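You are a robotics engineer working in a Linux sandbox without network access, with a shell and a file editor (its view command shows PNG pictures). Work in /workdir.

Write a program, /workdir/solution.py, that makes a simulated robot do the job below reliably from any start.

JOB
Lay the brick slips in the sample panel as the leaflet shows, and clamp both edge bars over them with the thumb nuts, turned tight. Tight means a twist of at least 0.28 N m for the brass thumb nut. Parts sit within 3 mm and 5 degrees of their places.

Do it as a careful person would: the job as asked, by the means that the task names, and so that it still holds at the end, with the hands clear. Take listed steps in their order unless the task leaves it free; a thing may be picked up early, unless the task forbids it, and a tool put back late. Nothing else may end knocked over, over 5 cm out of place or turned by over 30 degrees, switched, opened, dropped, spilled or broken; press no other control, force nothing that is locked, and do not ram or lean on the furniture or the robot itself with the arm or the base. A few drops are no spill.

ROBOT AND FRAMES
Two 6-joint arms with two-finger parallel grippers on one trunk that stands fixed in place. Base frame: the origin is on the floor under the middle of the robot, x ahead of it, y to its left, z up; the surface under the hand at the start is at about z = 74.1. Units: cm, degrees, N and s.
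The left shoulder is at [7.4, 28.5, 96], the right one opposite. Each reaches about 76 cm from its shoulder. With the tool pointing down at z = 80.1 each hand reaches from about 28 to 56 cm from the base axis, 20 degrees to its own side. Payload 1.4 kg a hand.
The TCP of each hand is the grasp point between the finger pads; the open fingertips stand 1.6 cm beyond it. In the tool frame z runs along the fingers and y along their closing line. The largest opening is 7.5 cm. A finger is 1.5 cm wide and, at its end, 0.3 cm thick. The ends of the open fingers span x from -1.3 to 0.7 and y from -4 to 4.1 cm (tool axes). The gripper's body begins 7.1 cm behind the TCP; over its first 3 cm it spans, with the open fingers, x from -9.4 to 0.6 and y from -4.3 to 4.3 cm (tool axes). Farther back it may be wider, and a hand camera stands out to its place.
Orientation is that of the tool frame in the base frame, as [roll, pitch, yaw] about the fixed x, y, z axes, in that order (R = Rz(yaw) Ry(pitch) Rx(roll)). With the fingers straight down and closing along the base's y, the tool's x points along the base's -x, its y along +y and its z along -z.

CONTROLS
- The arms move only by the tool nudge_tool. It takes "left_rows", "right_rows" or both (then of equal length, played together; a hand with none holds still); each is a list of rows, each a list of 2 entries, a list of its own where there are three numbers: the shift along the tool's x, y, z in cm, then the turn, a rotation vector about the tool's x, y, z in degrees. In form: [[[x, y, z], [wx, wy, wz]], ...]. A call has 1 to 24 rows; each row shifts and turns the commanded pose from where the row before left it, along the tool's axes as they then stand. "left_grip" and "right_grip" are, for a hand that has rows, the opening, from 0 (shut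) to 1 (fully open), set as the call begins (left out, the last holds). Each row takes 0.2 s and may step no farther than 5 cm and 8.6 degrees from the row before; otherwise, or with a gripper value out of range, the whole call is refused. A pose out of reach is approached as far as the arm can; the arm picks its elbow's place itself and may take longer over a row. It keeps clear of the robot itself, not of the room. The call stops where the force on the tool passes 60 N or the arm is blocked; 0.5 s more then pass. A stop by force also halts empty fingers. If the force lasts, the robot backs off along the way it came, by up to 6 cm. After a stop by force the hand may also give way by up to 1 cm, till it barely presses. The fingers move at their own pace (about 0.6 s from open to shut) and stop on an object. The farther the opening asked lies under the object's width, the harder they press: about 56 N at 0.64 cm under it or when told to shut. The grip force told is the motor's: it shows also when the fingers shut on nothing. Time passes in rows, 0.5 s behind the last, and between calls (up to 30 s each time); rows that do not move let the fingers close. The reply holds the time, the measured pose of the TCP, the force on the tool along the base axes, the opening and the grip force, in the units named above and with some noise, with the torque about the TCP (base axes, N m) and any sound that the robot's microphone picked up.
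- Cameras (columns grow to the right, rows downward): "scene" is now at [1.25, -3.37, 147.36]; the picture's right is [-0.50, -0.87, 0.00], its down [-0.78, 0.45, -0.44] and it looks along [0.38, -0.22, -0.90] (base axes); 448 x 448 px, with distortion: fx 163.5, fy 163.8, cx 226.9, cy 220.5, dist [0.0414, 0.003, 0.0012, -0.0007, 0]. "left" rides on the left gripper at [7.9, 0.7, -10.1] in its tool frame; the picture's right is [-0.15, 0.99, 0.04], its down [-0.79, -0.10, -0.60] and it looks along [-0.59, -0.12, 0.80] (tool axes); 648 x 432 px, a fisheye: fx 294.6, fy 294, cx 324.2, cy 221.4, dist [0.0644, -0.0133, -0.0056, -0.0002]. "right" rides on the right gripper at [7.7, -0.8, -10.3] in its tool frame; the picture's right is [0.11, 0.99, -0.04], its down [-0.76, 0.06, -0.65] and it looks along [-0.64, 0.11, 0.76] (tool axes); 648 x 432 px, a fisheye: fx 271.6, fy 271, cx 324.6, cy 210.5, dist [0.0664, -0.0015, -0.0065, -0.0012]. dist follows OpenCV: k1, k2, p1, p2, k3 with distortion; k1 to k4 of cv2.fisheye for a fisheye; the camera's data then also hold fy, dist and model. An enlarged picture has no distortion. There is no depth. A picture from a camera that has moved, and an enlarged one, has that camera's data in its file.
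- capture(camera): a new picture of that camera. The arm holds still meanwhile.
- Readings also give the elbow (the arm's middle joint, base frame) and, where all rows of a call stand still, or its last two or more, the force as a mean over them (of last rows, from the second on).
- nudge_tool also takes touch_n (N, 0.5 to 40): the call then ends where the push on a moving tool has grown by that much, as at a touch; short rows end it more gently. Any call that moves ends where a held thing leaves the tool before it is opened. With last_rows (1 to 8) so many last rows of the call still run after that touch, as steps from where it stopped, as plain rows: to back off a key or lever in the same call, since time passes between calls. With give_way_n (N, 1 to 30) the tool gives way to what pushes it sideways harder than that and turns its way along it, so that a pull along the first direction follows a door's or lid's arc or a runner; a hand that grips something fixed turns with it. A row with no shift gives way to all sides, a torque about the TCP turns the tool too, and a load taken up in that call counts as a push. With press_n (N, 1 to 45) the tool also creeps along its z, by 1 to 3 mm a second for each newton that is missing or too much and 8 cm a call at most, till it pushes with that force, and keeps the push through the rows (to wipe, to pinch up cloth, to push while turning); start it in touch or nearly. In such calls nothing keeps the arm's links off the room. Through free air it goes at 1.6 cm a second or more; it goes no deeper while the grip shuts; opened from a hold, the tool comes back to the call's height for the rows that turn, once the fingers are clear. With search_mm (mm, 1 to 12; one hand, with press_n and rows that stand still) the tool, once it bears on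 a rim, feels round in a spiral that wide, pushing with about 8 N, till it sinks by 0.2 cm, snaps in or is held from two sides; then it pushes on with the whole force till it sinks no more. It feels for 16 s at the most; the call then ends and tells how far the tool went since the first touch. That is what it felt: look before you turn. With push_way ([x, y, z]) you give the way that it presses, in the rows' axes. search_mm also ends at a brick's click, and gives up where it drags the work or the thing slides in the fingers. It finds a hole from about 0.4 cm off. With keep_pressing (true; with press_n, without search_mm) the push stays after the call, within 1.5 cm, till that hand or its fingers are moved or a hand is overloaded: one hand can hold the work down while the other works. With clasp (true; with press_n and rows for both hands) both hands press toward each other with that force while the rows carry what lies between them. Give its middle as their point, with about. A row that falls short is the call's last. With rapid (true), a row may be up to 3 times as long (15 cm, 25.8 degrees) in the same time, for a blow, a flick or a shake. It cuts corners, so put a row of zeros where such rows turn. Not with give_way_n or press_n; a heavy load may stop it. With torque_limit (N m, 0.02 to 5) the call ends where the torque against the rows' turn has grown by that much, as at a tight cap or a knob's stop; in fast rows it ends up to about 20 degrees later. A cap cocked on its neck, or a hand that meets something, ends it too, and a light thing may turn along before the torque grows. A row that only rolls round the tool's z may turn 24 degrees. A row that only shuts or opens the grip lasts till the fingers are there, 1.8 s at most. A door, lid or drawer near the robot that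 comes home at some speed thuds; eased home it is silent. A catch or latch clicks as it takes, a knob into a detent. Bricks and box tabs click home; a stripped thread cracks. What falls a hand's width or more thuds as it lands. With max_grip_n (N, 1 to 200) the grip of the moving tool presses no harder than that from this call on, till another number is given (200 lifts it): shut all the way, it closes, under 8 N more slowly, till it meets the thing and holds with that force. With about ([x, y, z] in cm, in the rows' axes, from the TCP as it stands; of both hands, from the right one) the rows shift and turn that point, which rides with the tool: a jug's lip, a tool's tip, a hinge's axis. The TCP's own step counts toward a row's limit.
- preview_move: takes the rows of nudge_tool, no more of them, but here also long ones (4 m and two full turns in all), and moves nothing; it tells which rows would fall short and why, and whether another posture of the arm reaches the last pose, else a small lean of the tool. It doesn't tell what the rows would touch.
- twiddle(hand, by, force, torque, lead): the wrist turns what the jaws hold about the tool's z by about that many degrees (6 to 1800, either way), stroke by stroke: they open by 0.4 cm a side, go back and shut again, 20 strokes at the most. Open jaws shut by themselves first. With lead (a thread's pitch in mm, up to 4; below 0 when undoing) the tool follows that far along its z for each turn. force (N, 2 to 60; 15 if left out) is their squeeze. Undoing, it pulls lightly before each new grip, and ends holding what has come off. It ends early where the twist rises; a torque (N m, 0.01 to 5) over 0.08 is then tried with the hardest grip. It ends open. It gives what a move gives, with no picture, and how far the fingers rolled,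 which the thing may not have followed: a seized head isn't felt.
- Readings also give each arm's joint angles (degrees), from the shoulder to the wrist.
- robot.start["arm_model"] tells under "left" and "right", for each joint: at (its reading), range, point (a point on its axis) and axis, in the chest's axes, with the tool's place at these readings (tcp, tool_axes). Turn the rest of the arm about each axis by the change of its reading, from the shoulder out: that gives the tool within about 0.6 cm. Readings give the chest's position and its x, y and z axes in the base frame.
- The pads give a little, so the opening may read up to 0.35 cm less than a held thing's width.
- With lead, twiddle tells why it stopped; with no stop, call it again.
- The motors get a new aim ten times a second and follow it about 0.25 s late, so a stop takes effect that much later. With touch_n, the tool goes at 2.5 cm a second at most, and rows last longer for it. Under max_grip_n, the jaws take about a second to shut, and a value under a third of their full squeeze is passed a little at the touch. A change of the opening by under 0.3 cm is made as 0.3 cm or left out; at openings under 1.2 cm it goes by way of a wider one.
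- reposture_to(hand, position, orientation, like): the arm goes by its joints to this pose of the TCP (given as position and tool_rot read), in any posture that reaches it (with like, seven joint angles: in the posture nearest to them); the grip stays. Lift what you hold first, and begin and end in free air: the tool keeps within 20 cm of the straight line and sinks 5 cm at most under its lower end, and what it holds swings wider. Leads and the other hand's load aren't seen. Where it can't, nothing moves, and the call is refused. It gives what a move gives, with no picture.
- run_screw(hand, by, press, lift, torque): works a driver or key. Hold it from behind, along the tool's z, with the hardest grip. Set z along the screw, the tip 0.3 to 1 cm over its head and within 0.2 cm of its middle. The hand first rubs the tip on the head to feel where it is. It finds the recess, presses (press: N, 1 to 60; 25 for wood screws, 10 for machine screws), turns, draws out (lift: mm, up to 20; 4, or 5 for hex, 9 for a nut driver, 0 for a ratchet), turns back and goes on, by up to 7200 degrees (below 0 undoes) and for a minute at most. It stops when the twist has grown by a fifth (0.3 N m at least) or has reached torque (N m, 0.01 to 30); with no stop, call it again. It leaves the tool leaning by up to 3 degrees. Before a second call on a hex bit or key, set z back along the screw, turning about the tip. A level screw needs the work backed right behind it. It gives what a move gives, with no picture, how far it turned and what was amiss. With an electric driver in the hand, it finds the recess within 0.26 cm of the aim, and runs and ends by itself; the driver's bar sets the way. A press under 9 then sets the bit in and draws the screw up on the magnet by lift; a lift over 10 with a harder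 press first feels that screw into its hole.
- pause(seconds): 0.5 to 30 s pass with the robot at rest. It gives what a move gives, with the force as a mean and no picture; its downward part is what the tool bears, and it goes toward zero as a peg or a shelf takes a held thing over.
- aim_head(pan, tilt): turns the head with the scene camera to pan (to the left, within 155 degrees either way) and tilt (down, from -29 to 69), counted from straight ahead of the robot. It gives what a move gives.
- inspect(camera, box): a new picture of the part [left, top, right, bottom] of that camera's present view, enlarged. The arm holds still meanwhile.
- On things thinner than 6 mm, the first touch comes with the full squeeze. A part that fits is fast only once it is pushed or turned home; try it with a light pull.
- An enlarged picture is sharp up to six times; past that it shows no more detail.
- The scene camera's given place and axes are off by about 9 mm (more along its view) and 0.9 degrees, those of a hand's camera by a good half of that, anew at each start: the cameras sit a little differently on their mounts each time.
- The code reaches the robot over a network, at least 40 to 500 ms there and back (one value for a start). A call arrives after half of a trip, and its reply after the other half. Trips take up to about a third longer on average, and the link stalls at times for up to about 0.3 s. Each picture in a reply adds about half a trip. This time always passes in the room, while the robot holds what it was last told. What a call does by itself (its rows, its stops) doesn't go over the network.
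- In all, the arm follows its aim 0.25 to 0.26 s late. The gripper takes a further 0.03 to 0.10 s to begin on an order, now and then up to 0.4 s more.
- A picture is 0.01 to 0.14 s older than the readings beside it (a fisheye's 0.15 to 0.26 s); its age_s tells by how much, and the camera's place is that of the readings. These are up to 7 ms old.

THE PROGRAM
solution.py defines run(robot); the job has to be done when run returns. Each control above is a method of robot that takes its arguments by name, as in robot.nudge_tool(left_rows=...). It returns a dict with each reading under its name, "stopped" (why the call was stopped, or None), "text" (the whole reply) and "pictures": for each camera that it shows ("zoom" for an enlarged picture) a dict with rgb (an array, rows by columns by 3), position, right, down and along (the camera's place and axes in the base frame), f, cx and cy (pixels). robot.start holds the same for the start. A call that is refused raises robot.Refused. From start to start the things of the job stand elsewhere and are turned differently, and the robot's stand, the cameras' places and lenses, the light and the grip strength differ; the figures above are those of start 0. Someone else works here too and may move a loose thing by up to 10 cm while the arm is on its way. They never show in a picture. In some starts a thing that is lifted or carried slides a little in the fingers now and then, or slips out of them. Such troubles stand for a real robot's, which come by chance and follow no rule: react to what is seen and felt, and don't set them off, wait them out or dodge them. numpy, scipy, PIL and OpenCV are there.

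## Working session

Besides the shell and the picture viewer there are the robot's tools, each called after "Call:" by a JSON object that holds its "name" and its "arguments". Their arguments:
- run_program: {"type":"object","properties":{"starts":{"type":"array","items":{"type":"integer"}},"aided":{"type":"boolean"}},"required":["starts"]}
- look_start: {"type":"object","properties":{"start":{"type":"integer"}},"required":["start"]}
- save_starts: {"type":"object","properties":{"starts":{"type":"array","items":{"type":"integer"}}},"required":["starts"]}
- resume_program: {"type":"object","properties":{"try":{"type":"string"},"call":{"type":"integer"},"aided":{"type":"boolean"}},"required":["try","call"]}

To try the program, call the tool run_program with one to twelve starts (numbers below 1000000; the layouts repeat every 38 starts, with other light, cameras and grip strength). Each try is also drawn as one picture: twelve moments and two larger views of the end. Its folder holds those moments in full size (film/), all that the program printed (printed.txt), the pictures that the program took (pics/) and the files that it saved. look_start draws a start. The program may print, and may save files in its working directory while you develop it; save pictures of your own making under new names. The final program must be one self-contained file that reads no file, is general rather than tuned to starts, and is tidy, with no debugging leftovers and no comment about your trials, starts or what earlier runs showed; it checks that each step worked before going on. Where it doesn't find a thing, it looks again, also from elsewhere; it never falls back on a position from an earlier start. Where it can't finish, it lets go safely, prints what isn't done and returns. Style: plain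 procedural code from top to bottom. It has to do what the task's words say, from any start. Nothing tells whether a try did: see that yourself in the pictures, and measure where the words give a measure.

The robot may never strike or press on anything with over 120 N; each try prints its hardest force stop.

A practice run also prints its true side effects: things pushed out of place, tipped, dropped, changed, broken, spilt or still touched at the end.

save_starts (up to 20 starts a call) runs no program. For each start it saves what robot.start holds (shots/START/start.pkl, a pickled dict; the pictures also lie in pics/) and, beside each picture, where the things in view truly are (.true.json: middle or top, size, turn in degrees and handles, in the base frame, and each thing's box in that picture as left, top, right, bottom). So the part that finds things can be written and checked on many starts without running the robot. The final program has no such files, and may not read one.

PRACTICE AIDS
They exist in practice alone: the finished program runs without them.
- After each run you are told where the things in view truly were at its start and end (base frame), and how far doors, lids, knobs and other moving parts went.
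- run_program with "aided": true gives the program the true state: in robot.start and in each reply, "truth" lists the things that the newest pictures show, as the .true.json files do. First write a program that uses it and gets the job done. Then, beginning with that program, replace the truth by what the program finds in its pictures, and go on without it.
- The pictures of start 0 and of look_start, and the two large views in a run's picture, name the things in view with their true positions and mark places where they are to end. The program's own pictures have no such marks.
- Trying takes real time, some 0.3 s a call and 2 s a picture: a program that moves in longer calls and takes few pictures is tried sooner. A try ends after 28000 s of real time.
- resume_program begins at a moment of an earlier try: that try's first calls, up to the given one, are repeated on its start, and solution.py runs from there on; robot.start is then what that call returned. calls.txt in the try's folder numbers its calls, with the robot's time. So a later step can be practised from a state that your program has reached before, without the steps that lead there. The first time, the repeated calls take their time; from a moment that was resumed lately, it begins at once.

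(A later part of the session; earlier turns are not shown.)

```bash
cd /workdir && ls && ls runs | tail -12 && cat tools/ev.sh && tools/ev.sh 049 19
```

```text
dev
exp
layouts.txt
pics
runs
shots
solution.py
src
start0
tools
048_start3
048_start4
048_start5
049_start14
049_start15
049_start18
049_start19
049_start20
049_start21
049_start22
049_start23
049_start24
#!/bin/bash
# ev.sh RUNNO starts...
r=$1; shift
for s in "$@"; do echo == $s; grep -hE "TIGHTEN|TROUBLE|STOP|SOUND|PERCHED|RETURNED|SLID" /workdir/runs/${r}_start$s/out.txt | grep -v "torque grew\|in seat_one" | sed 's/out of reach, approached as far as the arm can//; s/; the commanded.*//' | cut -c1-140 | head -${N:-24}; done
== 19
[138 t250] PERCHED [-0.2   0.15  0.36  0.01  2.29  0.21] true [0.17 0.03 0.04 0.  ]
[188 t327] PERCHED [-0.07  0.23  0.35  7.82 -0.02  0.12] true [-0.06 -0.05  0.04  0.  ]
[385 t610] TROUBLE in pick_up the fingers do not get round the half slip
[399 t636] TROUBLE in pick_up the fingers do not get round the half slip
[531 t821] TROUBLE in pick_up the fingers do not get round the thumb nut
[667 t1165] TIGHTEN True 6 0.09 0.56
[761 t1416] TROUBLE in travel the arm did not arrive
[761 t1416] TROUBLE in start_nut the arm did not arrive
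[761 t1416] TROUBLE in screw_on the arm did not arrive
[791 t1487] TROUBLE in pick_up the thumb nut is not in the fingers
```

```bash
cd /workdir && cat src/g_main.py
```

```text
# ---------------------------------------------------------------- the job

TRIES = 6
HEAD_AIMS = [(0, 60), (-20, 60), (20, 60), (0, 50), (0, 69), (-40, 60)]
# Where the hand cameras search, ahead of the robot and beside the panel's middle. The strip
# along the trunk, which the head camera can't see, comes first.
SEARCH_PLACES = [(19, -12), (19, 12), (19, -38), (19, 38)] + [(x, y) for x in (40, 62) for y in (-38, -12, 12, 38)]


def park_all(robot, but=None):
    for hand in SIDE:
        if hand != but:
            park(robot, hand)


def search(robot, place):
    """Looks for parts round a place on the table with a hand's camera."""
    yaw, back = (a.ravel() for a in np.meshgrid(np.arange(-120, 121, 15), (7, 12, 17)))
    views = tip_pose(place + (0, 0, 17), yaw) @ pose(xyz(back))
    views, back = (a[apply(views, [arms["left"]["mount"][:3, 3]])[:, 0, 0] > 17] for a in (views, back))
    costs = {hand: strain(hand, views) + 0.2 * back + variety(len(views)) for hand in SIDE}
    hand = min(SIDE, key=lambda hand: costs[hand].min())
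    if costs[hand].min() < np.inf:
        park_all(robot, but=hand)
        travel(robot, hand, views[costs[hand].argmin()], FULL_OPENING)
        view = plan_view([look(robot, hand)])
        rows, columns = np.indices(view["usable"].shape)
        view["usable"][np.hypot(columns - view["cx"], rows - view["cy"]) > 1.4 * view["f"]] = 0
        for leaflet in world["leaflets"]:
            blot(view, leaflet, 3)
        if "before nuts" in world:
            blot(view, apply(world["panel"], corners("panel")), 0)
        note_parts(view, candidates(view, 0.1))


def look_over(robot):
    """Surveys the table, and searches with the hands for what is missing then."""
    map_obstacles()
    park_all(robot)
    survey(robot)
    for x, y in SEARCH_PLACES:
        if world["gauged"] and any(map(is_missing, KINDS)):
            map_obstacles()
            with suppress(Trouble):
                search(robot, xyz(x, y + world["panel"][1, 3], table_height()))


def face_panel(robot):
    map_obstacles()
    park_all(robot)
    pan, tilt = HEAD_AIMS[world["failures"]]
    robot.aim_head(pan=pan, tilt=tilt)
    find_panel(robot)


def calibrate(robot, hand):
    show_panel(robot, hand)
    solve_errors(hand)


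def gauge(robot):
    """Measures the kit's scale by shutting the fingers on the slip that is easiest to reach."""
    choices = [(np.inf, None, None, None)]
    for part in world["parts"]:
        if part["kind"].endswith("slip"):
            map_obstacles(part)
            grips, poor = grips_for(part["kind"])
            for hand in SIDE:
                cost = poor + grip_strain(hand, part["pose"] @ grips, FULL_OPENING) + variety(len(grips)) + variety(1)
                choices.append((cost.min() + (part["kind"] == "half slip"), hand, part, grips[cost.argmin()]))
    cost, hand, part, grip = min(choices, key=lambda choice: choice[0])
    if cost == np.inf:
        raise Trouble("no slip can be reached")
    map_obstacles(part)
    approach(robot, hand, part, grip)
    grasp(robot, hand, part, grip)
    width = arms[hand]["opening"] + PAD_GIVE
    open_and_leave(robot, hand, width + 1)
    park(robot, hand)
    set_scale(width / SIZE[part["kind"]][1])
    for hand in SIDE:
        solve_errors(hand)
    world.update(parts=[], gauged=True)


def best_plan(planner, parts):
    return min((planner(part) + (part,) for part in parts), key=lambda plan: plan[0])


def plan_room(blocked):
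    """The move of a neighbour that does most to free a part that can't be reached."""
    plans, parts = [(np.inf,) * 6], world["parts"]
    for other in parts:
        distance = length(other["pose"][:3, 3] - blocked["pose"][:3, 3])
        if other is not blocked and distance < 28:
            cost, *rest = plan_move(other, away_from=blocked)
            forget(other)
            plans.append((cost + distance / 5 + min(plan_move(blocked)[0], plan_slide(blocked)[0], 60), *rest, other))
            world["parts"] = parts
    return min(plans, key=lambda plan: plan[0])


def advance(robot, kind):
    """Makes the best next move toward seating a part of this kind: takes it if it can be gripped,
    or slides it to where it can (a nut would tip over), or else makes room round it."""
    parts = loose_parts(kind)
    cost, hand, grip, seat, target, part = best_plan(plan_move, parts)
    if cost == np.inf:
        cost, hand, press, shift, part = best_plan(plan_slide, parts)
        if cost < np.inf and kind != "thumb nut":
            map_obstacles(part)
            park_all(robot, but=hand)
            slide(robot, hand, part, press, shift)
            return
        cost, hand, grip, seat, target, part, _ = best_plan(plan_room, parts)
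    if cost == np.inf:
        raise Trouble(f"no {kind} can be reached")
    map_obstacles(part)
    park_all(robot, but=hand)
    if not approach(robot, hand, part, grip):
        return
    pick_up(robot, hand, part, grip)
    if seat is None:
        set_down(robot, hand, target)
    elif kind == "thumb nut":
        screw_on(robot, hand, seat)
    else:
        seat_load(robot, hand, seat, target)


def return_to(robot, part, seat):
    """Finishes a part that was left or dropped at its seat."""
    forget(part)
    map_obstacles()
    grips, poor = grips_for(part["kind"])
    plans = []
    for hand in SIDE:
        cost, where = seat_strain(hand, part["kind"], [seat], grips)
        cost = cost + poor + variety(len(grips))
        plans.append((cost.min(), hand, where[cost.argmin()][1], grips[cost.argmin()]))
    _, hand, target, grip = min(plans, key=lambda plan: plan[0])
    park_all(robot, but=hand)
    finish_in_place(robot, hand, seat, target, grip)


def seat_one(robot, kind):
    """Brings one more part of this kind into a seat."""
    seats = open_seats(kind)
    for _ in range(10):
        at_seat = [(part, seat) for part in loose_parts(kind) for seat in seats for turn in same_looks(kind)
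                   if is_within(gap(part["pose"], world["panel"] @ seat_pose(seat) @ turn), 0.8, 3, 8)]
        if at_seat and (world["failures"] < 3 or kind == "thumb nut"):
            return_to(robot, *at_seat[0])
        elif loose_parts(kind):
            advance(robot, kind)
        else:
            raise Trouble(f"no loose {kind} is in sight")
        if open_seats(kind) != seats:
            return
    raise Trouble(f"the {kind} gets no nearer to its place")


def free_hand(robot, hand):
    """After a failed step: takes the hand up and away from the trunk, and puts down what it still holds."""
    arm = arms[hand]
    map_obstacles()
    if hand_pose(hand)[2, 3] < TRUNK_ZONE[2]:
        move(robot, hand, lifted(hand, hand_pose(hand)))
        move(robot, hand, lifted(hand, pose(xyz(np.clip(26 - hand_pose(hand)[0, 3], 0, 5))) @ hand_pose(hand)))
    if arm["load"] and arm["opening"] > 0.5:
        kind, grip = arm["load"]["kind"], inv(arm["load"]["pose"])
        spots = free_spots(kind) @ arm["load"]["stance"]
        cost = grip_strain(hand, spots @ grip, opening_for(kind)) + 0.05 * length(spots[:, :3, 3] - hand_pose(hand)[:3, 3])
        if not np.isfinite(cost).any():
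            raise Trouble(f"there is no room to put the {kind} down")
        set_down(robot, hand, spots[np.argmin(cost + variety(len(cost)))])
    arm["load"] = None


def insist(robot, step, *arguments):
    """Does a step. Where it fails, the hands are freed, the table is looked over and it is tried again."""
    for world["failures"] in range(TRIES):
        try:
            if world["failures"] and "panel" in world:
                for hand in SIDE:
                    free_hand(robot, hand)
                look_over(robot)
            step(robot, *arguments)
            return
        except (Trouble, robot.Refused) as trouble:
            print(f"A step failed: {trouble}.")
    raise Trouble(f"the step failed {TRIES} times")


def run(robot):
    for hand in SIDE:
        arms[hand] = {"push": np.zeros(3), "drag": np.zeros(6), "errors": np.zeros(len(ERROR_SPREAD)), "barred": [], "load": None}
        note(hand, robot.start)
        arms[hand].update(aim=arms[hand]["read"], mount=inv(arms[hand]["read"]) @ prepared(robot.start["pictures"][hand])["camera"])
    world.clear()
    world.update({"scale": 1.0, "gauged": False, "table height": ROUGH_TABLE_HEIGHT, "head error": np.eye(4), "parts": [], "seated": {},
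                  "clutter": np.zeros(MAP_SHAPE), "table": map_points()[..., 0] > 25, "chance": np.random.default_rng(0)})
    try:
        insist(robot, face_panel)
        insist(robot, look_over)
        for hand in SIDE:
            insist(robot, calibrate, hand)
        insist(robot, gauge)
        for _ in range(2 * len(KINDS)):
            insist(robot, look_over)
            unfinished = [kind for kind in KINDS if open_seats(kind)]
            if not unfinished:
                break
            for _ in open_seats(unfinished[0]):
                insist(robot, seat_one, unfinished[0])
    except Trouble as trouble:
        print(f"Giving up: {trouble}.")
        for hand in SIDE:
            with suppress(Trouble, robot.Refused):
                free_hand(robot, hand)
                park(robot, hand)
    undone = [f"{len(open_seats(kind))} x {kind}" for kind in KINDS if open_seats(kind)]
    print("Not done: " + ", ".join(undone) if undone else "The panel is laid and both thumb nuts are tight.")
```

```bash
cd /workdir && cat src/a_geom.py src/b_vision.py
```

```text
"""Lays the brick slips in the sample panel and clamps the edge bars with the thumb nuts.

The head camera finds the panel and the parts. Each arm is then calibrated on the panel with its
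own camera, which also guides every grip and every placing and checks the result.
Units are cm and degrees; a pose is a 4 x 4 matrix. A part's own frame lies in the middle of its
underside, with x along its length.
"""
from contextlib import suppress

import cv2
import numpy as np
from scipy.optimize import least_squares
from scipy.spatial.transform import Rotation

# The kit at scale 1. Its true scale is measured.
SIZE = {"yellow slip": (19.4, 5.7, 1.5), "red slip": (19.4, 5.7, 1.5), "half slip": (9.2, 5.7, 1.5),
        "edge bar": (20.0, 3.8, 1.0), "thumb nut": (2.6, 2.6, 1.5),
        "panel": (45.2, 20.8, 1.86), "rail": (2.32, 20.8, 2.6)}
RAIL_X, STUD_X, POCKET_RIM, POCKET_PLAY = 21.46, 21.2, 1.6, 0.14
# A nut's knurled head stands on a collar: the collar's radius and height, and the height of the head's middle.
COLLAR_RADIUS, COLLAR_HEIGHT, NUT_HEAD = 0.78, 0.5, 1.0
# The leaflet's steps in their order: part, place on the panel, turn.
SEATS = ([("yellow slip", (x, 0, 1.1), 0) for x in (-10.2, 10.2)]
         + [("red slip", (0, y, 1.1), 0) for y in (-6.7, 6.7)]
         + [("half slip", (x, y, 1.1), 0) for x in (-15.3, 15.3) for y in (-6.7, 6.7)]
         + [("edge bar", (x, 0, 2.6), 90) for x in (-STUD_X, STUD_X)]
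         + [("thumb nut", (x, 0, 3.6), 0) for x in (-STUD_X, STUD_X)])
KINDS = list(dict.fromkeys(kind for kind, _, _ in SEATS))

# The robot.
ROUGH_TABLE_HEIGHT = 74.1  # only a first guess: the head camera measures it
SIDE = {"left": 1, "right": -1}
JOINT_RANGE = np.array([[-148, 173], [-37, 118], [2, 175], [-88, 88], [2, 178], [-118, 118]])
WRIST_TO_TCP = np.array([4.4, 0, 16.63])
FINGERTIP = np.array([0, 0, 1.6])
FULL_OPENING = 7.5
BASE_PLAY = 0.14
PAD_GIVE = 0.04
JOINT_DRAG = np.array([0.18, 0.52, 0.1, 0.23, 0.21, 0.33])
JOINT_GIVE = np.degrees(1 / np.array([80, 80, 80, 10, 10, 10]))  # degrees for each N m
DOWN = np.diag([-1.0, 1.0, -1.0, 1.0])

# What is known of the room and of each arm; run() fills both.
world = {}
arms = {}


class Trouble(Exception):
    """A step did not work."""


# ---------------------------------------------------------------- geometry

def pose(place=(0, 0, 0), turn=(0, 0, 0)):
    """Poses from places and rotation vectors."""
    place, turn = np.broadcast_arrays(np.asarray(place, float), np.asarray(turn, float))
    T = np.zeros(place.shape[:-1] + (4, 4))
    T[..., :3, :3] = Rotation.from_rotvec(np.radians(turn.reshape(-1, 3))).as_matrix().reshape(place.shape + (3,))
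    T[..., :3, 3] = place
    T[..., 3, 3] = 1
    return T


def xyz(x=0, y=0, z=0):
    return np.stack(np.broadcast_arrays(x, y, z), -1).astype(float)


def inv(T):
    return np.linalg.inv(T)


def length(v):
    return np.linalg.norm(v, axis=-1)


def apply(T, points):
    """Points carried by one pose, or by each of many."""
    return np.asarray(points, float) @ np.swapaxes(T[..., :3, :3], -1, -2) + (T[..., None, :3, 3] if T.ndim > 2 else T[:3, 3])


def turn_of(T):
    return Rotation.from_matrix(T[..., :3, :3].reshape(-1, 3, 3)).as_rotvec(degrees=True).reshape(T.shape[:-2] + (3,))


def slant(T):
    return np.degrees(np.arccos(np.minimum(np.abs(T[..., 2, 2]), 1)))


def gap(A, B):
    """The shift and the turn that lead from A to B, along the outer axes."""
    return np.concatenate([B[..., :3, 3] - A[..., :3, 3], turn_of(B @ inv(A))], -1)


def is_within(miss, across, height, turn):
    return length(miss[:2]) < across and abs(miss[2]) < height and length(miss[3:]) < turn


def stepped(T, step):
    """T after a shift and a turn as gap() gives them."""
    return pose(T[..., :3, 3] + step[..., :3], step[..., 3:]) @ pose(-T[..., :3, 3]) @ T


def raised(T, by):
    return pose(xyz(z=by)) @ T


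def size_of(kind):
    return np.array(SIZE[kind]) * world["scale"]


def corners(kind, margin=0.0):
    """The corners of a part's box: four below, then four on top."""
    x, y, z = size_of(kind) * [0.5, 0.5, 1] + [margin, margin, 0]
    return np.array([(a * x, b * y, c * z) for c in (0, 1) for a, b in ((-1, -1), (1, -1), (1, 1), (-1, 1))])


def stance(tip):
    """A nut that rests tipped over by this angle, with the middle of its head over the origin."""
    radius, _, height = np.multiply(SIZE["thumb nut"], (0.5, 0.5, 1))
    profile = np.array([(COLLAR_RADIUS, 0, 0), (radius, 0, COLLAR_HEIGHT), (radius, 0, height)]) * world["scale"]
    T = pose(turn=(0, tip, 0)) @ pose((0, 0, -NUT_HEAD * world["scale"]))
    return raised(T, -apply(T, profile)[:, 2].min())


def tipping(T):
    """How far a part is tipped over, to the nearest quarter turn."""
    return 90 * round(np.degrees(np.arccos(np.clip(T[2, 2], -1, 1))) / 90)


def ground_under(T):
    """The level pose on which a part rests in its stance."""
    head, ahead = xyz(z=NUT_HEAD * world["scale"]), T[:3, :3] @ stance(tipping(T))[0, :3]
    return pose(apply(T, head) - apply(stance(tipping(T)), head), xyz(z=np.degrees(np.arctan2(ahead[1], ahead[0]))))


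def seat_pose(seat):
    """A seat in the panel's frame."""
    _, place, turn = SEATS[seat]
    return pose(np.array(place) * world["scale"], (0, 0, turn))


def open_seats(kind):
    return [seat for seat in range(len(SEATS)) if SEATS[seat][0] == kind and seat not in world["seated"]]


def loose_parts(kind):
    return [part for part in world["parts"] if part["kind"] == kind]


def is_missing(kind):
    return len(loose_parts(kind)) < len(open_seats(kind))


def forget(part):
    world["parts"] = [other for other in world["parts"] if other is not part]


def table_height():
    return world["table height"]


# ---------------------------------------------------------------- the arm's kinematics

def shoulder(hand):
    return np.array([6.0, 30.0 * SIDE[hand], 96.0])


def link_poses(hand, joints):
    """The poses of the six joints and, last, of the tool."""
    side = SIDE[hand]
    links = ((shoulder(hand), (0, 0, -side)), ((2, 0, 0), (0, 1, 0)), ((0, 0, 26.4), (0, 1, 0)),
             ((-6, 0, 24.5), (0, 1, 0)), ((0, 0, 7.4), (-side, 0, 0)), ((0, 0, 0), (0, 0, -side)))
    angles = joints - [0, 0, 0, 0, 90, 0]
    chain = [np.eye(4)]
    for i, (offset, axis) in enumerate(links):
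        chain.append(chain[-1] @ pose(offset, angles[..., i, None] * axis))
    return chain[1:] + [chain[-1] @ pose(WRIST_TO_TCP)]


def joints_for(hand, T):
    """Joint angles for tool poses, and how much stretch the arm has to spare there."""
    side, R = SIDE[hand], T[..., :3, :3]
    wrist = T[..., :3, 3] - R @ WRIST_TO_TCP - shoulder(hand)
    swing = np.arctan2(wrist[..., 1], wrist[..., 0])
    cos, sin = np.cos(swing), np.sin(swing)
    across = R[..., 1, :] * cos[..., None] - R[..., 0, :] * sin[..., None]
    pitch = np.arctan2(R[..., 0, 2] * cos + R[..., 1, 2] * sin, R[..., 2, 2]) % (2 * np.pi)
    out, up = length(wrist[..., :2]) - 2 - 7.4 * np.sin(pitch), wrist[..., 2] - 7.4 * np.cos(pitch)
    span, upper, fore = np.hypot(out, up), 26.4, np.hypot(24.5, 6)
    bend = np.arccos(np.clip((span ** 2 - upper ** 2 - fore ** 2) / (2 * upper * fore), -1, 1))
    lean = np.arctan2(out, up) - np.arctan2(fore * np.sin(bend), upper + fore * np.cos(bend))
    elbow = bend + np.arctan2(6, 24.5)
    angles = [-side * swing, lean, elbow, pitch - lean - elbow,
              np.pi / 2 + side * np.arcsin(np.clip(across[..., 2], -1, 1)),
              -side * np.arctan2(across[..., 0], across[..., 1])]
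    return np.degrees(np.stack(angles, -1)), upper + fore - span


# An arm's errors: six joint zeros, the sag of three joints, the place and tilt of its foot, and
# the place and tilt of its hand. This is how large each may be.
ERROR_SPREAD = np.array([2, 1.3, 1.3, 2.5, 2.5, 2.5, 0.6, 0.6, 1, 2, 2, 2, 0.6, 0.8, 0.4, 0.3, 0.4, 0.6, 0.6])


def joint_errors(errors, joints):
    upper, fore, wrist = np.moveaxis(np.radians(np.cumsum(joints[..., 1:4], -1)), -1, 0)
    levers = np.stack([26.4 * np.sin(upper), 24.5 * np.sin(fore) - 6 * np.cos(fore), 12 * np.sin(wrist)], -1)
    total = errors[:6] + np.zeros_like(joints)
    total[..., 1:4] += errors[6:9] * np.cumsum(levers[..., ::-1], -1)[..., ::-1] / 30
    return total


def end_errors(hand, errors):
    foot = pose(shoulder(hand) + errors[9:12], xyz(*errors[12:14])) @ pose(-shoulder(hand))
    return foot, pose(errors[14:17], xyz(*errors[17:19]))


def true_pose(hand, errors, joints):
    """Where the fingers are when the joints read so."""
    foot, tool = end_errors(hand, errors)
    return foot @ link_poses(hand, joints + joint_errors(errors, joints))[-1] @ tool


def readings_for(hand, T):
    """What the joints have to read for the fingers to be at T, and the stretch to spare."""
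    errors = arms[hand]["errors"]
    foot, tool = end_errors(hand, errors)
    joints, spare = joints_for(hand, inv(foot) @ T @ inv(tool))
    return joints - joint_errors(errors, joints - joint_errors(errors, joints)), spare


# ---------------------------------------------------------------- pictures

# How the picture is expected to change across an edge, outward, in the channels of channels().
ANY, DARKER, SHADED, LIGHTER, COLDER = (0, 0, 0), (-1, 0, 0), (-1, 0.5, 0), (1, 0, 0), (0, -1, -0.5)


def channels(rgb):
    """Log brightness, red against blue, and red against green."""
    log = np.log(cv2.GaussianBlur(rgb.astype(np.float32), (0, 0), 0.7) + 30)
    return np.dstack([log @ np.float32([0.3, 0.55, 0.15]), log[..., 0] - log[..., 2], 1.5 * (log[..., 0] - log[..., 1])])


def prepared(picture):
    """A picture with its camera's stated pose, its channels and a mask of the usable pixels."""
    camera = pose(picture["position"])
    camera[:3, :3] = Rotation.from_matrix(np.transpose([picture["right"], picture["down"], picture["along"]])).as_matrix()
    return dict(picture, camera=camera, channels=channels(picture["rgb"]), usable=np.ones(picture["rgb"].shape[:2], np.uint8))


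def project(picture, points):
    """The pixels at which points of the room are seen."""
    x, y, z = np.moveaxis(apply(inv(picture["camera"]), points), -1, 0)
    if picture.get("model") == "fisheye":
        radius = np.hypot(x, y) + 1e-9
        angle = np.minimum(np.arctan2(radius, z), 1.45)
        gain = angle * np.polyval([*picture["dist"][3::-1], 1], angle ** 2) / radius
    else:
        gain = 1 / np.maximum(z, 1e-3)
    return np.stack([picture["cx"] + picture["f"] * gain * x, picture["cy"] + picture.get("fy", picture["f"]) * gain * y], -1)


def sample(image, pixels):
    """An image's values at a two-dimensional array of pixels; zero outside."""
    return cv2.remap(image, pixels.astype(np.float32), None, cv2.INTER_LINEAR)


def blot(picture, points, margin):
    """Takes what a convex body hides out of the usable pixels."""
    hull = cv2.convexHull(np.int32(np.round(np.clip(project(picture, points), -3000, 3000))))
    cv2.fillConvexPoly(picture["usable"], hull, 0)
    cv2.polylines(picture["usable"], [hull], True, 0, 2 * margin + 1)


# ---------------------------------------------------------------- edge models
# A model is an array with a row for each edge point: its place, the edge's direction, the outward
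# direction, the change expected across it, and the group (0 or 1) that it is scored in.

def line(start, end, outward, change, group, spacing=0.6):
    start, end = np.array(start, float), np.array(end, float)
    count = max(1, round(length(end - start) / spacing))
    share = (np.arange(count)[:, None] + 0.5) / count
    rest = np.r_[(end - start) / length(end - start), outward, change, group]
    return np.c_[start + share * (end - start), np.tile(rest, (count, 1))]


def circle(middle, radius, outward, change, group, count):
    angle = np.arange(count) * 2 * np.pi / count
    spoke = xyz(np.cos(angle), np.sin(angle))
    return np.c_[middle + radius * spoke, xyz(-np.sin(angle), np.cos(angle)), outward * spoke,
                 np.tile(np.r_[change, group], (count, 1))]


def box_edges(kind, eye, outline=ANY, with_foot=False):
    """The top edges of a box. A side that faces the eye shows in shade, and may show its foot."""
    box, rows = corners(kind), []
    for i in range(4):
        start, end, spacing = box[4 + i], box[4 + (i + 1) % 4], 0.35 if i % 2 else 0.6
        outward = np.cross(end - start, (0, 0, 1)) / length(end - start)
        facing = (eye - start) @ outward / abs(eye[2] - start[2])
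        rows.append(line(start, end, outward, SHADED if facing > 0.07 else outline, i % 2, spacing))
        if with_foot and facing > 0.18:
            along, rounding = (end - start) / length(end - start), 0.035 * (xyz(z=1) - outward)
            rows += [line(box[i] + rounding, box[(i + 1) % 4] + rounding, outward, ANY, i % 2, 2 * spacing),
                     line(box[i], start, -along, ANY, 1 - i % 2, 0.15 / min(facing, 0.7)),
                     line(box[(i + 1) % 4], end, along, ANY, 1 - i % 2, 0.15 / min(facing, 0.7))]
    return np.vstack(rows)


def nut_edges(eye, hole=DARKER):
    """A nut from any side: the outline of its knurled head, and its hole and collar as far as they show."""
    radius, _, height = size_of("thumb nut") * [0.5, 0.5, 1]
    collar, neck = COLLAR_RADIUS * world["scale"], COLLAR_HEIGHT * world["scale"]
    toward, slope = xyz(*eye[:2]) / length(eye[:2]), eye[2] / length(eye)

    def arc(z, size, near, group, count):
        ring = circle((0, 0, z), size, 1, ANY, group, count)
        return ring[(ring[:, 6:9] @ toward > 0) == near]

    def flanks(low, high, size, group):
        outs = [way * np.cross(toward, (0, 0, 1)) for way in (-1, 1)]
        return [line(size * out + (0, 0, low), size * out + (0, 0, high), out, ANY, group, 0.3) for out in outs]

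    rows = [arc(height, 0.93 * radius, eye[2] < height, 0, 28), arc(neck, 0.95 * radius, eye[2] > neck, 0, 20),
            *flanks(neck, 0.9 * height, 0.97 * radius, 0)]
    if abs(slope) > 0.2:
        rows.append(circle((0, 0, height * (slope > 0)), 0.3 * radius, -1, hole, slope > 0, 14))
    if slope < 0.2:
        rows += [arc(0, collar, True, 1, 20), *flanks(0, neck, collar, 1)]
    if slope < 0:
        rows.append(arc(neck, collar, True, 1, 20))
    return np.vstack(rows)


def part_edges(kind, eye, loose):
    if kind == "thumb nut":
        return nut_edges(eye)
    rows, scale = [box_edges(kind, eye, ANY, loose)], world["scale"]
    if kind == "edge bar":
        rows += [circle(xyz(x, 0, 0.95) * scale, radius * scale, -1, ANY, 1, 10)
                 for x, radius in ((-7, 0.39), (0, 0.49), (7, 0.39))]
    return np.vstack(rows)


def carried(edges, T):
    turned = [edges[:, i:i + 3] @ T[:3, :3].T for i in (3, 6)]
    return np.c_[apply(T, edges[:, :3]), turned[0], turned[1], edges[:, 9:]]


def in_sight(points, eye, low, high):
    """Which points a box between two corners does not hide from the eye."""
    low, high = (np.array([low, high])[:, None] - eye) / (points - eye + 1e-9)
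    enter, leave = np.minimum(low, high).max(1), np.maximum(low, high).min(1)
    return (enter > leave) | (enter > 1) | (leave < 0)


def unhidden(edges, eye, solids):
    """The edge points that none of the solids, given as (kind, pose), hides from the eye."""
    for kind, T in solids:
        box = corners(kind, 0.12)
        edges = edges[in_sight(apply(inv(T), edges[:, :3]), apply(inv(T), eye), box[0], box[6] + (0, 0, 0.1))]
    return edges


def panel_solids():
    """The rails and the parts that are in place, in the panel's frame."""
    rails = [("rail", pose((way * RAIL_X * world["scale"], 0, 0))) for way in (-1, 1)]
    return rails + [(SEATS[seat][0], T) for seat, T in world["seated"].items()]


def panel_edges(eye):
    """The edges of the panel as far as it is built."""
    scale, rows = world["scale"], []
    for seat, (kind, place, _) in enumerate(SEATS[:8]):
        rim = corners(kind, POCKET_PLAY * scale)[:4] + xyz(*place[:2], POCKET_RIM) * scale
        for i in range(4):
            start, end = rim[i], rim[(i + 1) % 4]
            inward = np.cross((0, 0, 1), end - start) / length(end - start)
            if seat not in world["seated"] and (eye - start) @ inward > -0.8 * (eye[2] - start[2]):
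                rows.append(line(start, end, inward, DARKER, i % 2, 0.7 if i % 2 else 1.2))
    border = box_edges("panel", eye)
    rows.append(border[border[:, 12] == 0][::2])
    solids = panel_solids()
    rows = [unhidden(np.vstack(rows), eye, solids)]
    for i, (kind, T) in enumerate(solids):
        if kind != "thumb nut":
            edges = carried(box_edges(kind, apply(inv(T), eye), COLDER if kind == "rail" else ANY), T)
            edges[:, 12] = np.abs(edges[:, 4]) > 0.7
            rows.append(unhidden(edges[::2] if kind == "rail" else edges, eye, solids[:i] + solids[i + 1:]))
    return np.vstack(rows)


def finger_edges(_eye):
    """The outline of the open fingers, in the tool's frame."""
    outer = [(0.7, 3.95, 0.98), (0.7, 4.11, 0.04), (0.7, 4.3, -1), (0.7, 4.6, -2.05), (0.7, 5.03, -3.09), (0.7, 5.48, -4.14)]
    inner = [(-0.88, 3.75, 0.8), (-1.9, 3.75, -0.4), (-2.51, 3.75, -1.4), (-3.08, 3.75, -2.4), (-3.82, 3.75, -3.4)]
    tip = [(0.33, 4.0, 1.62), (0.33, 4.08, 1.62)]
    rows = []
    for mirror in ((1, -1, 1), (1, 1, 1)):
        for points, outward, spacing in ((outer, (0, 1, 0), 0.3), (inner, (0, -1, 0), 0.4), (tip, (0, 0, 1), 0.02)):
            points = np.multiply(points, mirror)
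            rows += [line(a, b, np.multiply(outward, mirror), LIGHTER, mirror[1] > 0, spacing) for a, b in zip(points, points[1:])]
    return np.vstack(rows)


# ---------------------------------------------------------------- fitting a model to a picture

def edge_pixels(picture, T, edges, pivot):
    """Each edge point's pixel, its outward normal there, and how far along that normal it goes
    for each cm and degree that the model moves about the pivot."""
    pixels = project(picture, apply(T, edges[:, :3]))
    rate = np.stack([(project(picture, apply(T, edges[:, :3] + 1e-3 * axis)) - pixels) / 1e-3 for axis in np.eye(3)], -1)
    along = np.einsum("nij,nj->ni", rate, edges[:, 3:6])
    normal = along[:, ::-1] * [1, -1] / (length(along)[:, None] + 1e-9)
    normal *= np.sign(np.einsum("ni,nij,nj->n", normal, rate, edges[:, 6:9]))[:, None]
    shift = np.einsum("ni,nij->nj", normal, rate)
    return pixels, normal, np.c_[shift, np.radians(np.cross(edges[:, :3] - pivot, shift))]


def edges_near(picture, pixels, normal, change, reach, tint):
    """Offsets and strengths of the strongest image edges along each normal, and where the
    search line is in view."""
    steps = np.arange(-reach - 2, reach + 3)
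    track = pixels[:, None] + steps[:, None] * normal[:, None]
    beside = normal[:, None, ::-1] * [1.5, -1.5]
    profile = sum(sample(picture["channels"], track + i * beside) for i in (-1, 0, 1))
    slope = (profile[:, 2:] - profile[:, :-2]) / 6
    agreement = (slope * change[:, None]).sum(2)
    size = np.where(change[:, :1] != 0, np.maximum(agreement, 0), length(slope) * np.where(agreement >= 0, 1, 0.2))
    usable = (sample(picture["usable"], track - beside) & sample(picture["usable"], track + beside)) > 0
    usable = usable[:, :-4] & usable[:, 4:]
    before, here, after = size[:, :-2], size[:, 1:-1], size[:, 2:]
    peak = (here > before) & (here >= after) & usable
    strength = peak * here ** 2 / (here ** 2 + 0.012 ** 2) * (0.6 + 0.4 * here / (here + 0.05))
    if tint is not None:
        strength *= 0.1 + 0.9 / (1 + (length(profile[:, :-4, 1:] / 3 - tint) / 0.2) ** 6)
    offset = np.where(peak, steps[2:-2] + 0.5 * (before - after) / np.minimum(before - 2 * here + after, -1e-9), 1e3)
    best = np.argsort(-strength, 1)[:, :6]
    return np.take_along_axis(offset, best, 1), np.take_along_axis(strength, best, 1), usable


def search_step(rate, offset, strength, so_far, width):
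    """A narrowing random search for the move that lays the most model points on image edges."""
    random = np.random.default_rng(0)
    moves, step, spread = np.zeros((1, 6)), 1.2 * width, length(rate)
    grid = np.arange(-64, 65, dtype=np.float32)
    while step * np.median(spread) > 1:
        moves = np.r_[moves, moves[random.integers(len(moves), size=1000)] + step * random.normal(size=(1000, 6))]
        slack = np.maximum(0.6 * step * spread, 2.4)[:, None, None]
        worth = (strength[:, None] * np.maximum(0, 1 - np.abs(grid[:, None] - offset[:, None]) / slack)).max(2)
        cell = np.clip(moves @ rate.T + 64.5, 0, 128).astype(int) + len(grid) * np.arange(len(rate))
        score = worth.ravel()[cell].mean(1) - 0.002 * ((moves + so_far) ** 2).sum(1)
        moves, step = moves[np.argsort(-score)[:30]], 0.55 * step
    return moves[0]


def fit(picture, guess, model, spread, pivot=(0, 0, 0), tint=None):
    """Lays an edge model on a picture. model(eye) gives its edges, and spread how far the guess
    may be off along and about its own axes; tint is the colour to be found inside the edges. Gives
    the pose and a score from 0 to 1: the share of the edges in view that were found, in the worse
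    of the two groups."""
    pivot, spread = np.array(pivot, float), np.array(spread, float)
    move, T, eye = np.zeros(6), guess, picture["camera"][:3, 3]
    for width, slacks in ((1, (4, 3)), (0.3, (3, 2, 1.5)), (0.08, (2, 1.5)), (0, (1.5, 1, 1)), (0, (1, 1))):
        edges = model(apply(inv(T), eye))
        edges = edges[in_sight(apply(T, edges[:, :3]), eye, *TRUNK_PLATE)]
        if len(edges) < 8:
            return guess, 0.0
        pixels, normal, rate = edge_pixels(picture, T, edges, pivot)
        rate = rate * spread
        reach = int(4 + width * min(56, 3 * np.percentile(length(rate), 90)))
        offset, strength, usable = edges_near(picture, pixels, normal, edges[:, 9:12], reach, tint)
        keep = usable.any(1)
        if keep.sum() < 8:
            return guess, 0.0
        rate, offset, strength = rate[keep], offset[keep], strength[keep]
        step, rows = search_step(rate, offset, strength, move, width), np.arange(len(rate))
        for slack in slacks:
            miss = offset - (rate @ step)[:, None]
            nearest = (strength * np.exp(-0.5 * (miss / (slack + 0.5)) ** 2)).argmax(1)
            miss = miss[rows, nearest]
            weight = strength[rows, nearest] * np.exp(-0.5 * (miss / slack) ** 2)
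            step = step + np.linalg.solve(rate.T @ (rate * weight[:, None]) + np.eye(6), rate.T @ (weight * miss) - move - step)
        move = move + step
        T = guess @ pose(pivot + (move * spread)[:3], (move * spread)[3:]) @ pose(-pivot)
    in_view, group = usable[keep, reach], edges[keep, 12]
    return T, min(weight[in_view & (group == i)].sum() / max((in_view & (group == i)).sum(), 6) for i in (0, 1))


def top_pixels(picture, kind, T):
    face = corners(kind)[6] * xyz(*np.meshgrid(np.linspace(-0.9, 0.9, 15), np.linspace(-0.8, 0.8, 7)), 1)
    return project(picture, apply(T, face))


def top_colour(picture, kind, T):
    """The median of the channels over a part's top."""
    pixels = top_pixels(picture, kind, T)
    seen = sample(picture["channels"], pixels)[sample(picture["usable"], pixels) > 0]
    return np.median(seen, 0) if len(seen) else np.zeros(3)


def fit_part(picture, kind, guess, spread, pivot=None, loose=True):
    """A nut on its rim lets light through its hole. One that is upside down shows faint edges, but a very dark hole."""
    pivot = xyz(z=size_of(kind)[2]) if pivot is None else pivot
    if kind != "thumb nut":
        return fit(picture, guess, lambda eye: part_edges(kind, eye, loose), spread, pivot, top_colour(picture, kind, guess)[1:])
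    if tipping(guess) == 0:
        return fit(picture, guess, nut_edges, (*spread[:3], 0.5, 0.5, 0), pivot)
    if tipping(guess) == 90:
        return fit(picture, guess, lambda eye: nut_edges(eye, ANY), (0.15, *spread[:2], 6, 0.5, 0), pivot)
    T, score = fit(picture, guess, nut_edges, (*spread[:2], 0.06, 0.5, 0.5, 0), pivot)
    rings = np.array([circle((0, 0, 0), radius, 1, ANY, 0, 12)[:, :3] for radius in (0.15, 0.56)])
    hole, collar = sample(picture["channels"], project(picture, apply(T, rings)))[..., 0].mean(1)
    return T, score + np.clip(collar - hole - 0.3, -0.3, 0.15)
```

```bash
cd /workdir && cat src/c_survey.py
```

```text
# ---------------------------------------------------------------- finding things

FAR_ABOVE = np.array([1, 0, 1e3])
MAP_BORDER = 80
CLUTTER_HEIGHT = 5.5
LOOKS = {"yellow slip": "yellow", "red slip": "red", "half slip": "red", "edge bar": "grey", "thumb nut": "brass"}
# What a part must show at least: its weakest side, its fit, the share of it in view and the share in its colour.
SIGNS = {"yellow slip": (0.03, 0.35, 0.65, 0.9), "red slip": (0.03, 0.35, 0.65, 0.95), "half slip": (0.25, 0.5, 0.75, 0.9),
         "edge bar": (0.03, 0.58, 0.65, 0.7), "thumb nut": (0.03, 0.62, 0.9, 0.15)}


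def plan_view(pictures):
    """Joins pictures taken from one place into one that looks straight down. At the height of
    the parts' tops it has two pixels to each cell of the map."""
    eye, cell, level = pictures[0]["camera"][:3, 3], MAP_CELL / 2, table_height() + 1.4
    points = xyz(*np.indices(2 * np.array(MAP_SHAPE))) * cell + (*MAP_CORNER, level)
    rgb, usable = np.zeros(points.shape, np.uint8), np.zeros(points.shape[:2], np.uint8)
    for picture in pictures:
        pixels = project(picture, points)
        seen = sample(cv2.erode(picture["usable"], disc(2), borderValue=0), pixels) > 0
        rgb[seen], usable[seen] = sample(picture["rgb"], pixels)[seen], 1
    cy, cx = (eye[:2] - MAP_CORNER) / cell
    view = prepared(dict(rgb=rgb, position=eye, right=(0, 1, 0), down=(1, 0, 0), along=(0, 0, -1),
                         f=(eye[2] - level) / cell, cx=cx, cy=cy))
    view["usable"] = cv2.erode(usable, disc(3))
    blot(view, TRUNK, 5)
    return view


def edge_maps(view):
    """Maps of how clear an edge there is, for normals 15 degrees apart."""
    slope, maps = np.stack(np.gradient(view["channels"], axis=(0, 1)), -1), []
    for angle in np.radians(np.arange(0, 180, 15)):
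        across, along = length(slope @ (np.cos(angle), np.sin(angle))), length(slope @ (np.sin(angle), -np.cos(angle)))
        clear = np.where(view["usable"], across ** 2 / (across ** 2 + 4 * along ** 2 + 0.02 ** 2), 0.2)
        maps.append(np.pad(cv2.GaussianBlur(np.float32(clear), (0, 0), 1.2)[::2, ::2], MAP_BORDER))
    return maps


def best_places(maps, edges, turns, where=True, least=0.0):
    """Tries a flat edge model all over the map. Gives the poses where it matches, the best first.
    Even the weakest of its four sides has to be clearer than least."""
    best, best_turn = np.zeros((2, *MAP_SHAPE))
    normals = np.degrees(np.arctan2(edges[:, 7], edges[:, 6]))
    sides = np.round(normals / 90).astype(int) % 4
    for turn in turns:
        clear = np.zeros((4, *MAP_SHAPE), np.float32)
        cells = np.round(apply(pose(turn=(0, 0, turn)), edges[:, :3]) / MAP_CELL).astype(int) + MAP_BORDER
        for (x, y, _), normal, side in zip(cells, normals, sides):
            clear[side] += maps[round((normal + turn) / 15) % 12][x:x + MAP_SHAPE[0], y:y + MAP_SHAPE[1]]
        clear /= np.bincount(sides)[:, None, None]
        score = clear.mean(0) * (clear.min(0) > least) * where
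        best, best_turn = np.maximum(best, score), np.where(score > best, turn, best_turn)
    peak = (best == cv2.dilate(best, disc(5))) & (best > 0)
    return pose(xyz(*map_points()[peak].T, table_height()), xyz(z=best_turn[peak]))[np.argsort(-best[peak])]


def head_view(robot):
    """The table as the head camera sees it, from a row of enlarged pictures."""
    lens, pictures = robot.start["pictures"]["scene"], []
    width = int(0.84 * lens["f"])
    top = int(lens["cy"] - 0.42 * width)
    for left in np.linspace(0, lens["rgb"].shape[1] - width, 4).astype(int).tolist():
        picture = prepared(robot.inspect(camera="scene", box=[left, top, left + width, top + width])["pictures"]["zoom"])
        pictures.append(dict(picture, camera=world["head error"] @ picture["camera"]))
    return plan_view(pictures)


def on_map(view, image):
    """What an image of the view shows at each cell of the table top."""
    return sample(np.float32(image), project(view, xyz(*np.moveaxis(map_points(), -1, 0), table_height())))


def table_colour(view):
    bare = (on_map(view, view["usable"]) > 0.9) & world["table"] & (world["room"] > 2)
    if bare.sum() < 100:
        raise Trouble("the table is not in sight")
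    return np.percentile(on_map(view, view["channels"])[bare], 40, axis=0)


def colours(view):
    """The view's channels against the grey of the panel, whatever the camera's colour cast."""
    return cv2.GaussianBlur(view["channels"], (0, 0), 1) - table_colour(view) + world["table tint"]


def has_colour(kind, colour):
    light, warm, red = np.moveaxis(colour, -1, 0)
    if LOOKS[kind] == "grey":
        return (light < 0) & (np.hypot(warm + 0.04, 1.5 * (red + 0.01)) < 0.1)
    if LOOKS[kind] == "red":
        return (red > 0.07) & (red > 0.62 * warm)
    return (warm > 0.06) & (red < 0.62 * warm)


def guess_panel(maps):
    return best_places(maps, panel_edges(FAR_ABOVE)[::3], np.arange(-180, 0, 2))[0]


def set_scale(scale):
    """A larger kit lies farther from the head camera."""
    world["panel"][:3, 3] = world["head"] + (world["panel"][:3, 3] - world["head"]) * scale / world["scale"]
    world.update({"scale": scale, "table height": world["panel"][2, 3]})


def find_panel(robot):
    """Finds the panel. That it lies level gives the error of the head camera's axes, and the
    table's rough height gives a rough scale."""
    view = head_view(robot)
    maps, eye, fits = edge_maps(view), view["camera"][:3, 3], []
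    for world["scale"] in np.arange(0.88, 1.16, 0.03):
        fits.append((*fit(view, guess_panel(maps), panel_edges, (0.7, 0.7, 1.5, 0.7, 0.7, 1)), world["scale"]))
    panel, score, world["scale"] = max(fits, key=lambda found: found[1])
    if score < 0.4:
        raise Trouble("the panel is not in sight")
    world["table tint"] = table_colour(view) - top_colour(view, "panel", panel)
    error = pose(eye, np.degrees(np.cross(panel[:3, 2], (0, 0, 1)))) @ pose(-eye)
    world.update({"panel": error @ panel, "head": eye, "head error": error})
    set_scale(world["scale"] * (eye[2] - table_height()) / (eye[2] - world["panel"][2, 3]))


def find_leaflets(view):
    """The standing leaflets, each as the four corners of its foot and the two of its ridge."""
    colour, tint = on_map(view, colours(view)), world["table tint"][1:]
    paper = (length(colour[..., 1:] - 0.17 * tint) < 0.36 * length(tint)) & (colour[..., 0] > -0.25)
    paper &= (on_map(view, view["usable"]) > 0.9) & ~map_patch(apply(world["panel"], corners("panel", 1.2)))
    leaflets = []
    for outline in cv2.findContours(cv2.morphologyEx(np.uint8(paper), cv2.MORPH_OPEN, np.ones((3, 3))), cv2.RETR_EXTERNAL, cv2.CHAIN_APPROX_SIMPLE)[0]:
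        hull = MAP_CORNER + MAP_CELL * cv2.approxPolyDP(cv2.convexHull(outline), 2.5, True)[:, 0, ::-1]
        if cv2.contourArea(outline) * MAP_CELL ** 2 > 80 and hull[:, 0].min() > 35:
            sides = np.roll(hull, -1, 0) - hull
            front = np.argmax(sides[:, 1] - 2 * np.abs(sides[:, 0]) - 3 * (hull[:, 0] + sides[:, 0] / 2))
            along = xyz(*sides[front]) / length(sides[front])
            back = np.cross(along, (0, 0, 1)) * np.clip(length(sides[front]), 38, 50)
            profile = np.array([0 * back, 0.46 * back, 0.23 * back + xyz(z=0.63 * length(back))])
            leaflets.append(xyz(*hull[front], table_height()) + np.r_[profile, profile + xyz(*sides[front])])
    return leaflets


def share(view, mask, kind, T):
    """How much of a part's top lies on the mask."""
    return sample(np.float32(mask), top_pixels(view, kind, T)).mean()


def footprint(kind, T, margin=0.0):
    return map_patch(apply(T, corners(kind, margin)))


def candidates(view, lenience):
    """What has the outline and the colour of a part, as (score, kind, pose), the best first."""
    maps, colour, found = edge_maps(view), colours(view), []
    near = length(map_points() - world["panel"][:2, 3]) < 70
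    for kind in filter(is_missing, KINDS):
        least_clear, least_score, least_seen, least_coloured = SIGNS[kind]
        coloured, edges = has_colour(kind, colour) & (view["usable"] > 0), part_edges(kind, FAR_ABOVE, False)
        where = near & (cv2.blur(np.float32(coloured), (13, 13))[::2, ::2] > 0.7 * least_coloured)
        for guess in best_places(maps, edges, np.arange(0, 1 if kind == "thumb nut" else 180, 3), where, least_clear)[:16]:
            T, score = fit(view, guess, lambda _: edges, (0.4, 0.4, 0.5, 0, 0, 2 * (kind != "thumb nut")))
            seen = share(view, view["usable"], kind, T)
            if score + lenience > least_score and seen > least_seen and share(view, coloured, kind, T) > least_coloured * seen:
                found.append((score + 0.3 * seen, kind, T))
    return sorted(found, key=lambda candidate: -candidate[0])


def add_part(part):
    """Notes a loose part, if one of its kind is missing and it isn't one that is known already."""
    kind, cells = part["kind"], footprint(part["kind"], part["pose"])
    seated = [footprint(SEATS[seat][0], world["panel"] @ T, 0.6) for seat, T in world["seated"].items() if LOOKS[SEATS[seat][0]] == LOOKS[kind]]
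    loose = [footprint(other["kind"], other["pose"]) for other in world["parts"] if LOOKS[other["kind"]] == LOOKS[kind]]
    if is_missing(kind) and all((cells & np.any(known, 0)).sum() < most * cells.sum() for known, most in ((seated, 0.8), (loose, 0.3))):
        world["parts"].append(part)


def stray_nuts(view):
    """The patches of brass that are new since the nuts' turn came, as candidates: a dropped nut may lie any way up."""
    both = dict(view, usable=view["usable"] & world["before nuts"]["usable"])
    for kind, T in panel_solids():
        if kind == "thumb nut":
            blot(both, apply(world["panel"] @ T, corners(kind)), 3)
    colour, before = colours(view), colours(world["before nuts"])
    change = length(colour - np.clip(colour, cv2.erode(before, disc(2)), cv2.dilate(before, disc(2))))
    new = np.float32((change > 0.08) & has_colour("thumb nut", colour) & both["usable"])
    _, _, sizes, middles = cv2.connectedComponentsWithStats(np.uint8(cv2.blur(new, (7, 7)) > 0.4))
    found = [(area, "thumb nut", pose(xyz(*MAP_CORNER + middle[::-1] * MAP_CELL / 2, table_height())))
             for area, middle in zip(sizes[:, -1] * MAP_CELL ** 2 / 4, middles) if 1 < area < 20]
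    return sorted(found, key=lambda candidate: -candidate[0])


def note_parts(view, found):
    """Notes the candidates of a view as loose parts. One that lies on the panel is nearer the camera by its height."""
    for _, kind, T in found:
        support = np.percentile(panel_heights()[footprint(kind, T, -0.6)], [20, 80]).mean()
        ray = apply(T, xyz(z=size_of(kind)[2])) - view["camera"][:3, 3]
        add_part({"kind": kind, "pose": pose(ray / ray[2] * (table_height() + support - T[2, 3])) @ T, "perched": support > 0})


def map_table(view):
    """Maps the bare table, and as clutter the leaflets and whatever else is not of the kit."""
    colour, tint = colours(view), world["table tint"][1:]
    smooth = length(np.concatenate(np.gradient(colour, axis=(0, 1)), -1)) < 0.02
    seen = on_map(view, view["usable"]) > 0.9
    bare = seen & (on_map(view, smooth & (colour[..., 1:] @ tint > 0.5 * tint @ tint)) > 0.9)
    panel = footprint("panel", world["panel"], 4)
    kit = np.any([footprint(part["kind"], part["pose"], 2.6) for part in world["parts"]] + [panel], 0)
    _, labels = cv2.connectedComponents(cv2.morphologyEx(np.uint8(bare | panel), cv2.MORPH_OPEN, disc(3)))
    top = np.uint8(map_patch(map_points()[labels == map_value(labels, world["panel"][:3, 3])]))
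    things = cv2.morphologyEx(np.uint8(seen & ~bare & ~kit) & cv2.erode(top, disc(5 / MAP_CELL)), cv2.MORPH_OPEN, disc(2))
    world["table"], world["clutter"] = (bare | kit) & (cv2.erode(top, disc(2)) > 0), CLUTTER_HEIGHT * things
    for leaflet in world["leaflets"]:
        rise = leaflet[2] - leaflet[0]
        height = rise[2] * (1 - np.abs((map_points() - leaflet[2, :2]) @ rise[:2]) / (rise[:2] @ rise[:2]))
        world["clutter"] = np.maximum(world["clutter"], map_patch(leaflet) * height)


def survey(robot):
    """Brings all that is known of the table up to date from the head camera. What is hidden from
    it, or still shows its colour, stays where it was."""
    view = head_view(robot)
    guesses = (world["panel"], guess_panel(edge_maps(view)))
    panel, score = max((fit(view, guess, panel_edges, (0.5, 0.5, 0, 0, 0, 1)) for guess in guesses), key=lambda found: found[1])
    if score > 0.3 and not is_within(gap(world["panel"], panel), 0.3, 1, 0.6):
        world["panel"] = panel
    world["leaflets"] = find_leaflets(view)
    for leaflet in world["leaflets"]:
        blot(view, leaflet, 3)
    colour = colours(view)
    possible = {kind: has_colour(kind, colour) | (view["usable"] == 0) for kind in KINDS}

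    def presence(kind, T):
        return share(view, possible[kind], kind, T) / SIGNS[kind][3]

    world["seated"] = {seat: T for seat, T in world["seated"].items() if presence(SEATS[seat][0], world["panel"] @ T) > 0.25}
    known, world["parts"] = world["parts"], []
    note_parts(view, candidates(view, 0))
    for part in known:
        if presence(part["kind"], part["pose"]) > 0.8:
            add_part(part)
    if not any(map(open_seats, KINDS[:-1])):
        world.setdefault("before nuts", view)
        note_parts(view, stray_nuts(view))
    map_table(view)
```

```bash
cd /workdir && ls runs/049_start19 runs/049_start19/film; cat runs/049_start19/printed.txt | head -30
```

```text
runs/049_start19:
calls.txt
cases.pkl
film
film.png
fits.pkl
nutcases.pkl
out.txt
pics
printed.txt
scene.pkl
solution.py
states.pkl.gz

runs/049_start19/film:
00_0s.png
01_49s.png
02_100s.png
03_155s.png
04_247s.png
05_340s.png
06_527s.png
07_727s.png
08_903s.png
09_1057s.png
10_1305s.png
11_1501s.png
A step failed: the fingers do not get round the half slip.
A step failed: the fingers do not get round the half slip.
A step failed: the fingers do not get round the thumb nut.
A step failed: no loose thumb nut is in sight.
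A step failed: no loose thumb nut is in sight.
A step failed: the arm did not arrive.
A step failed: the thumb nut is not in the fingers.
A step failed: no thumb nut can be reached.
A step failed: no thumb nut can be reached.
Giving up: the step failed 6 times.
Not done: 1 x thumb nut
```

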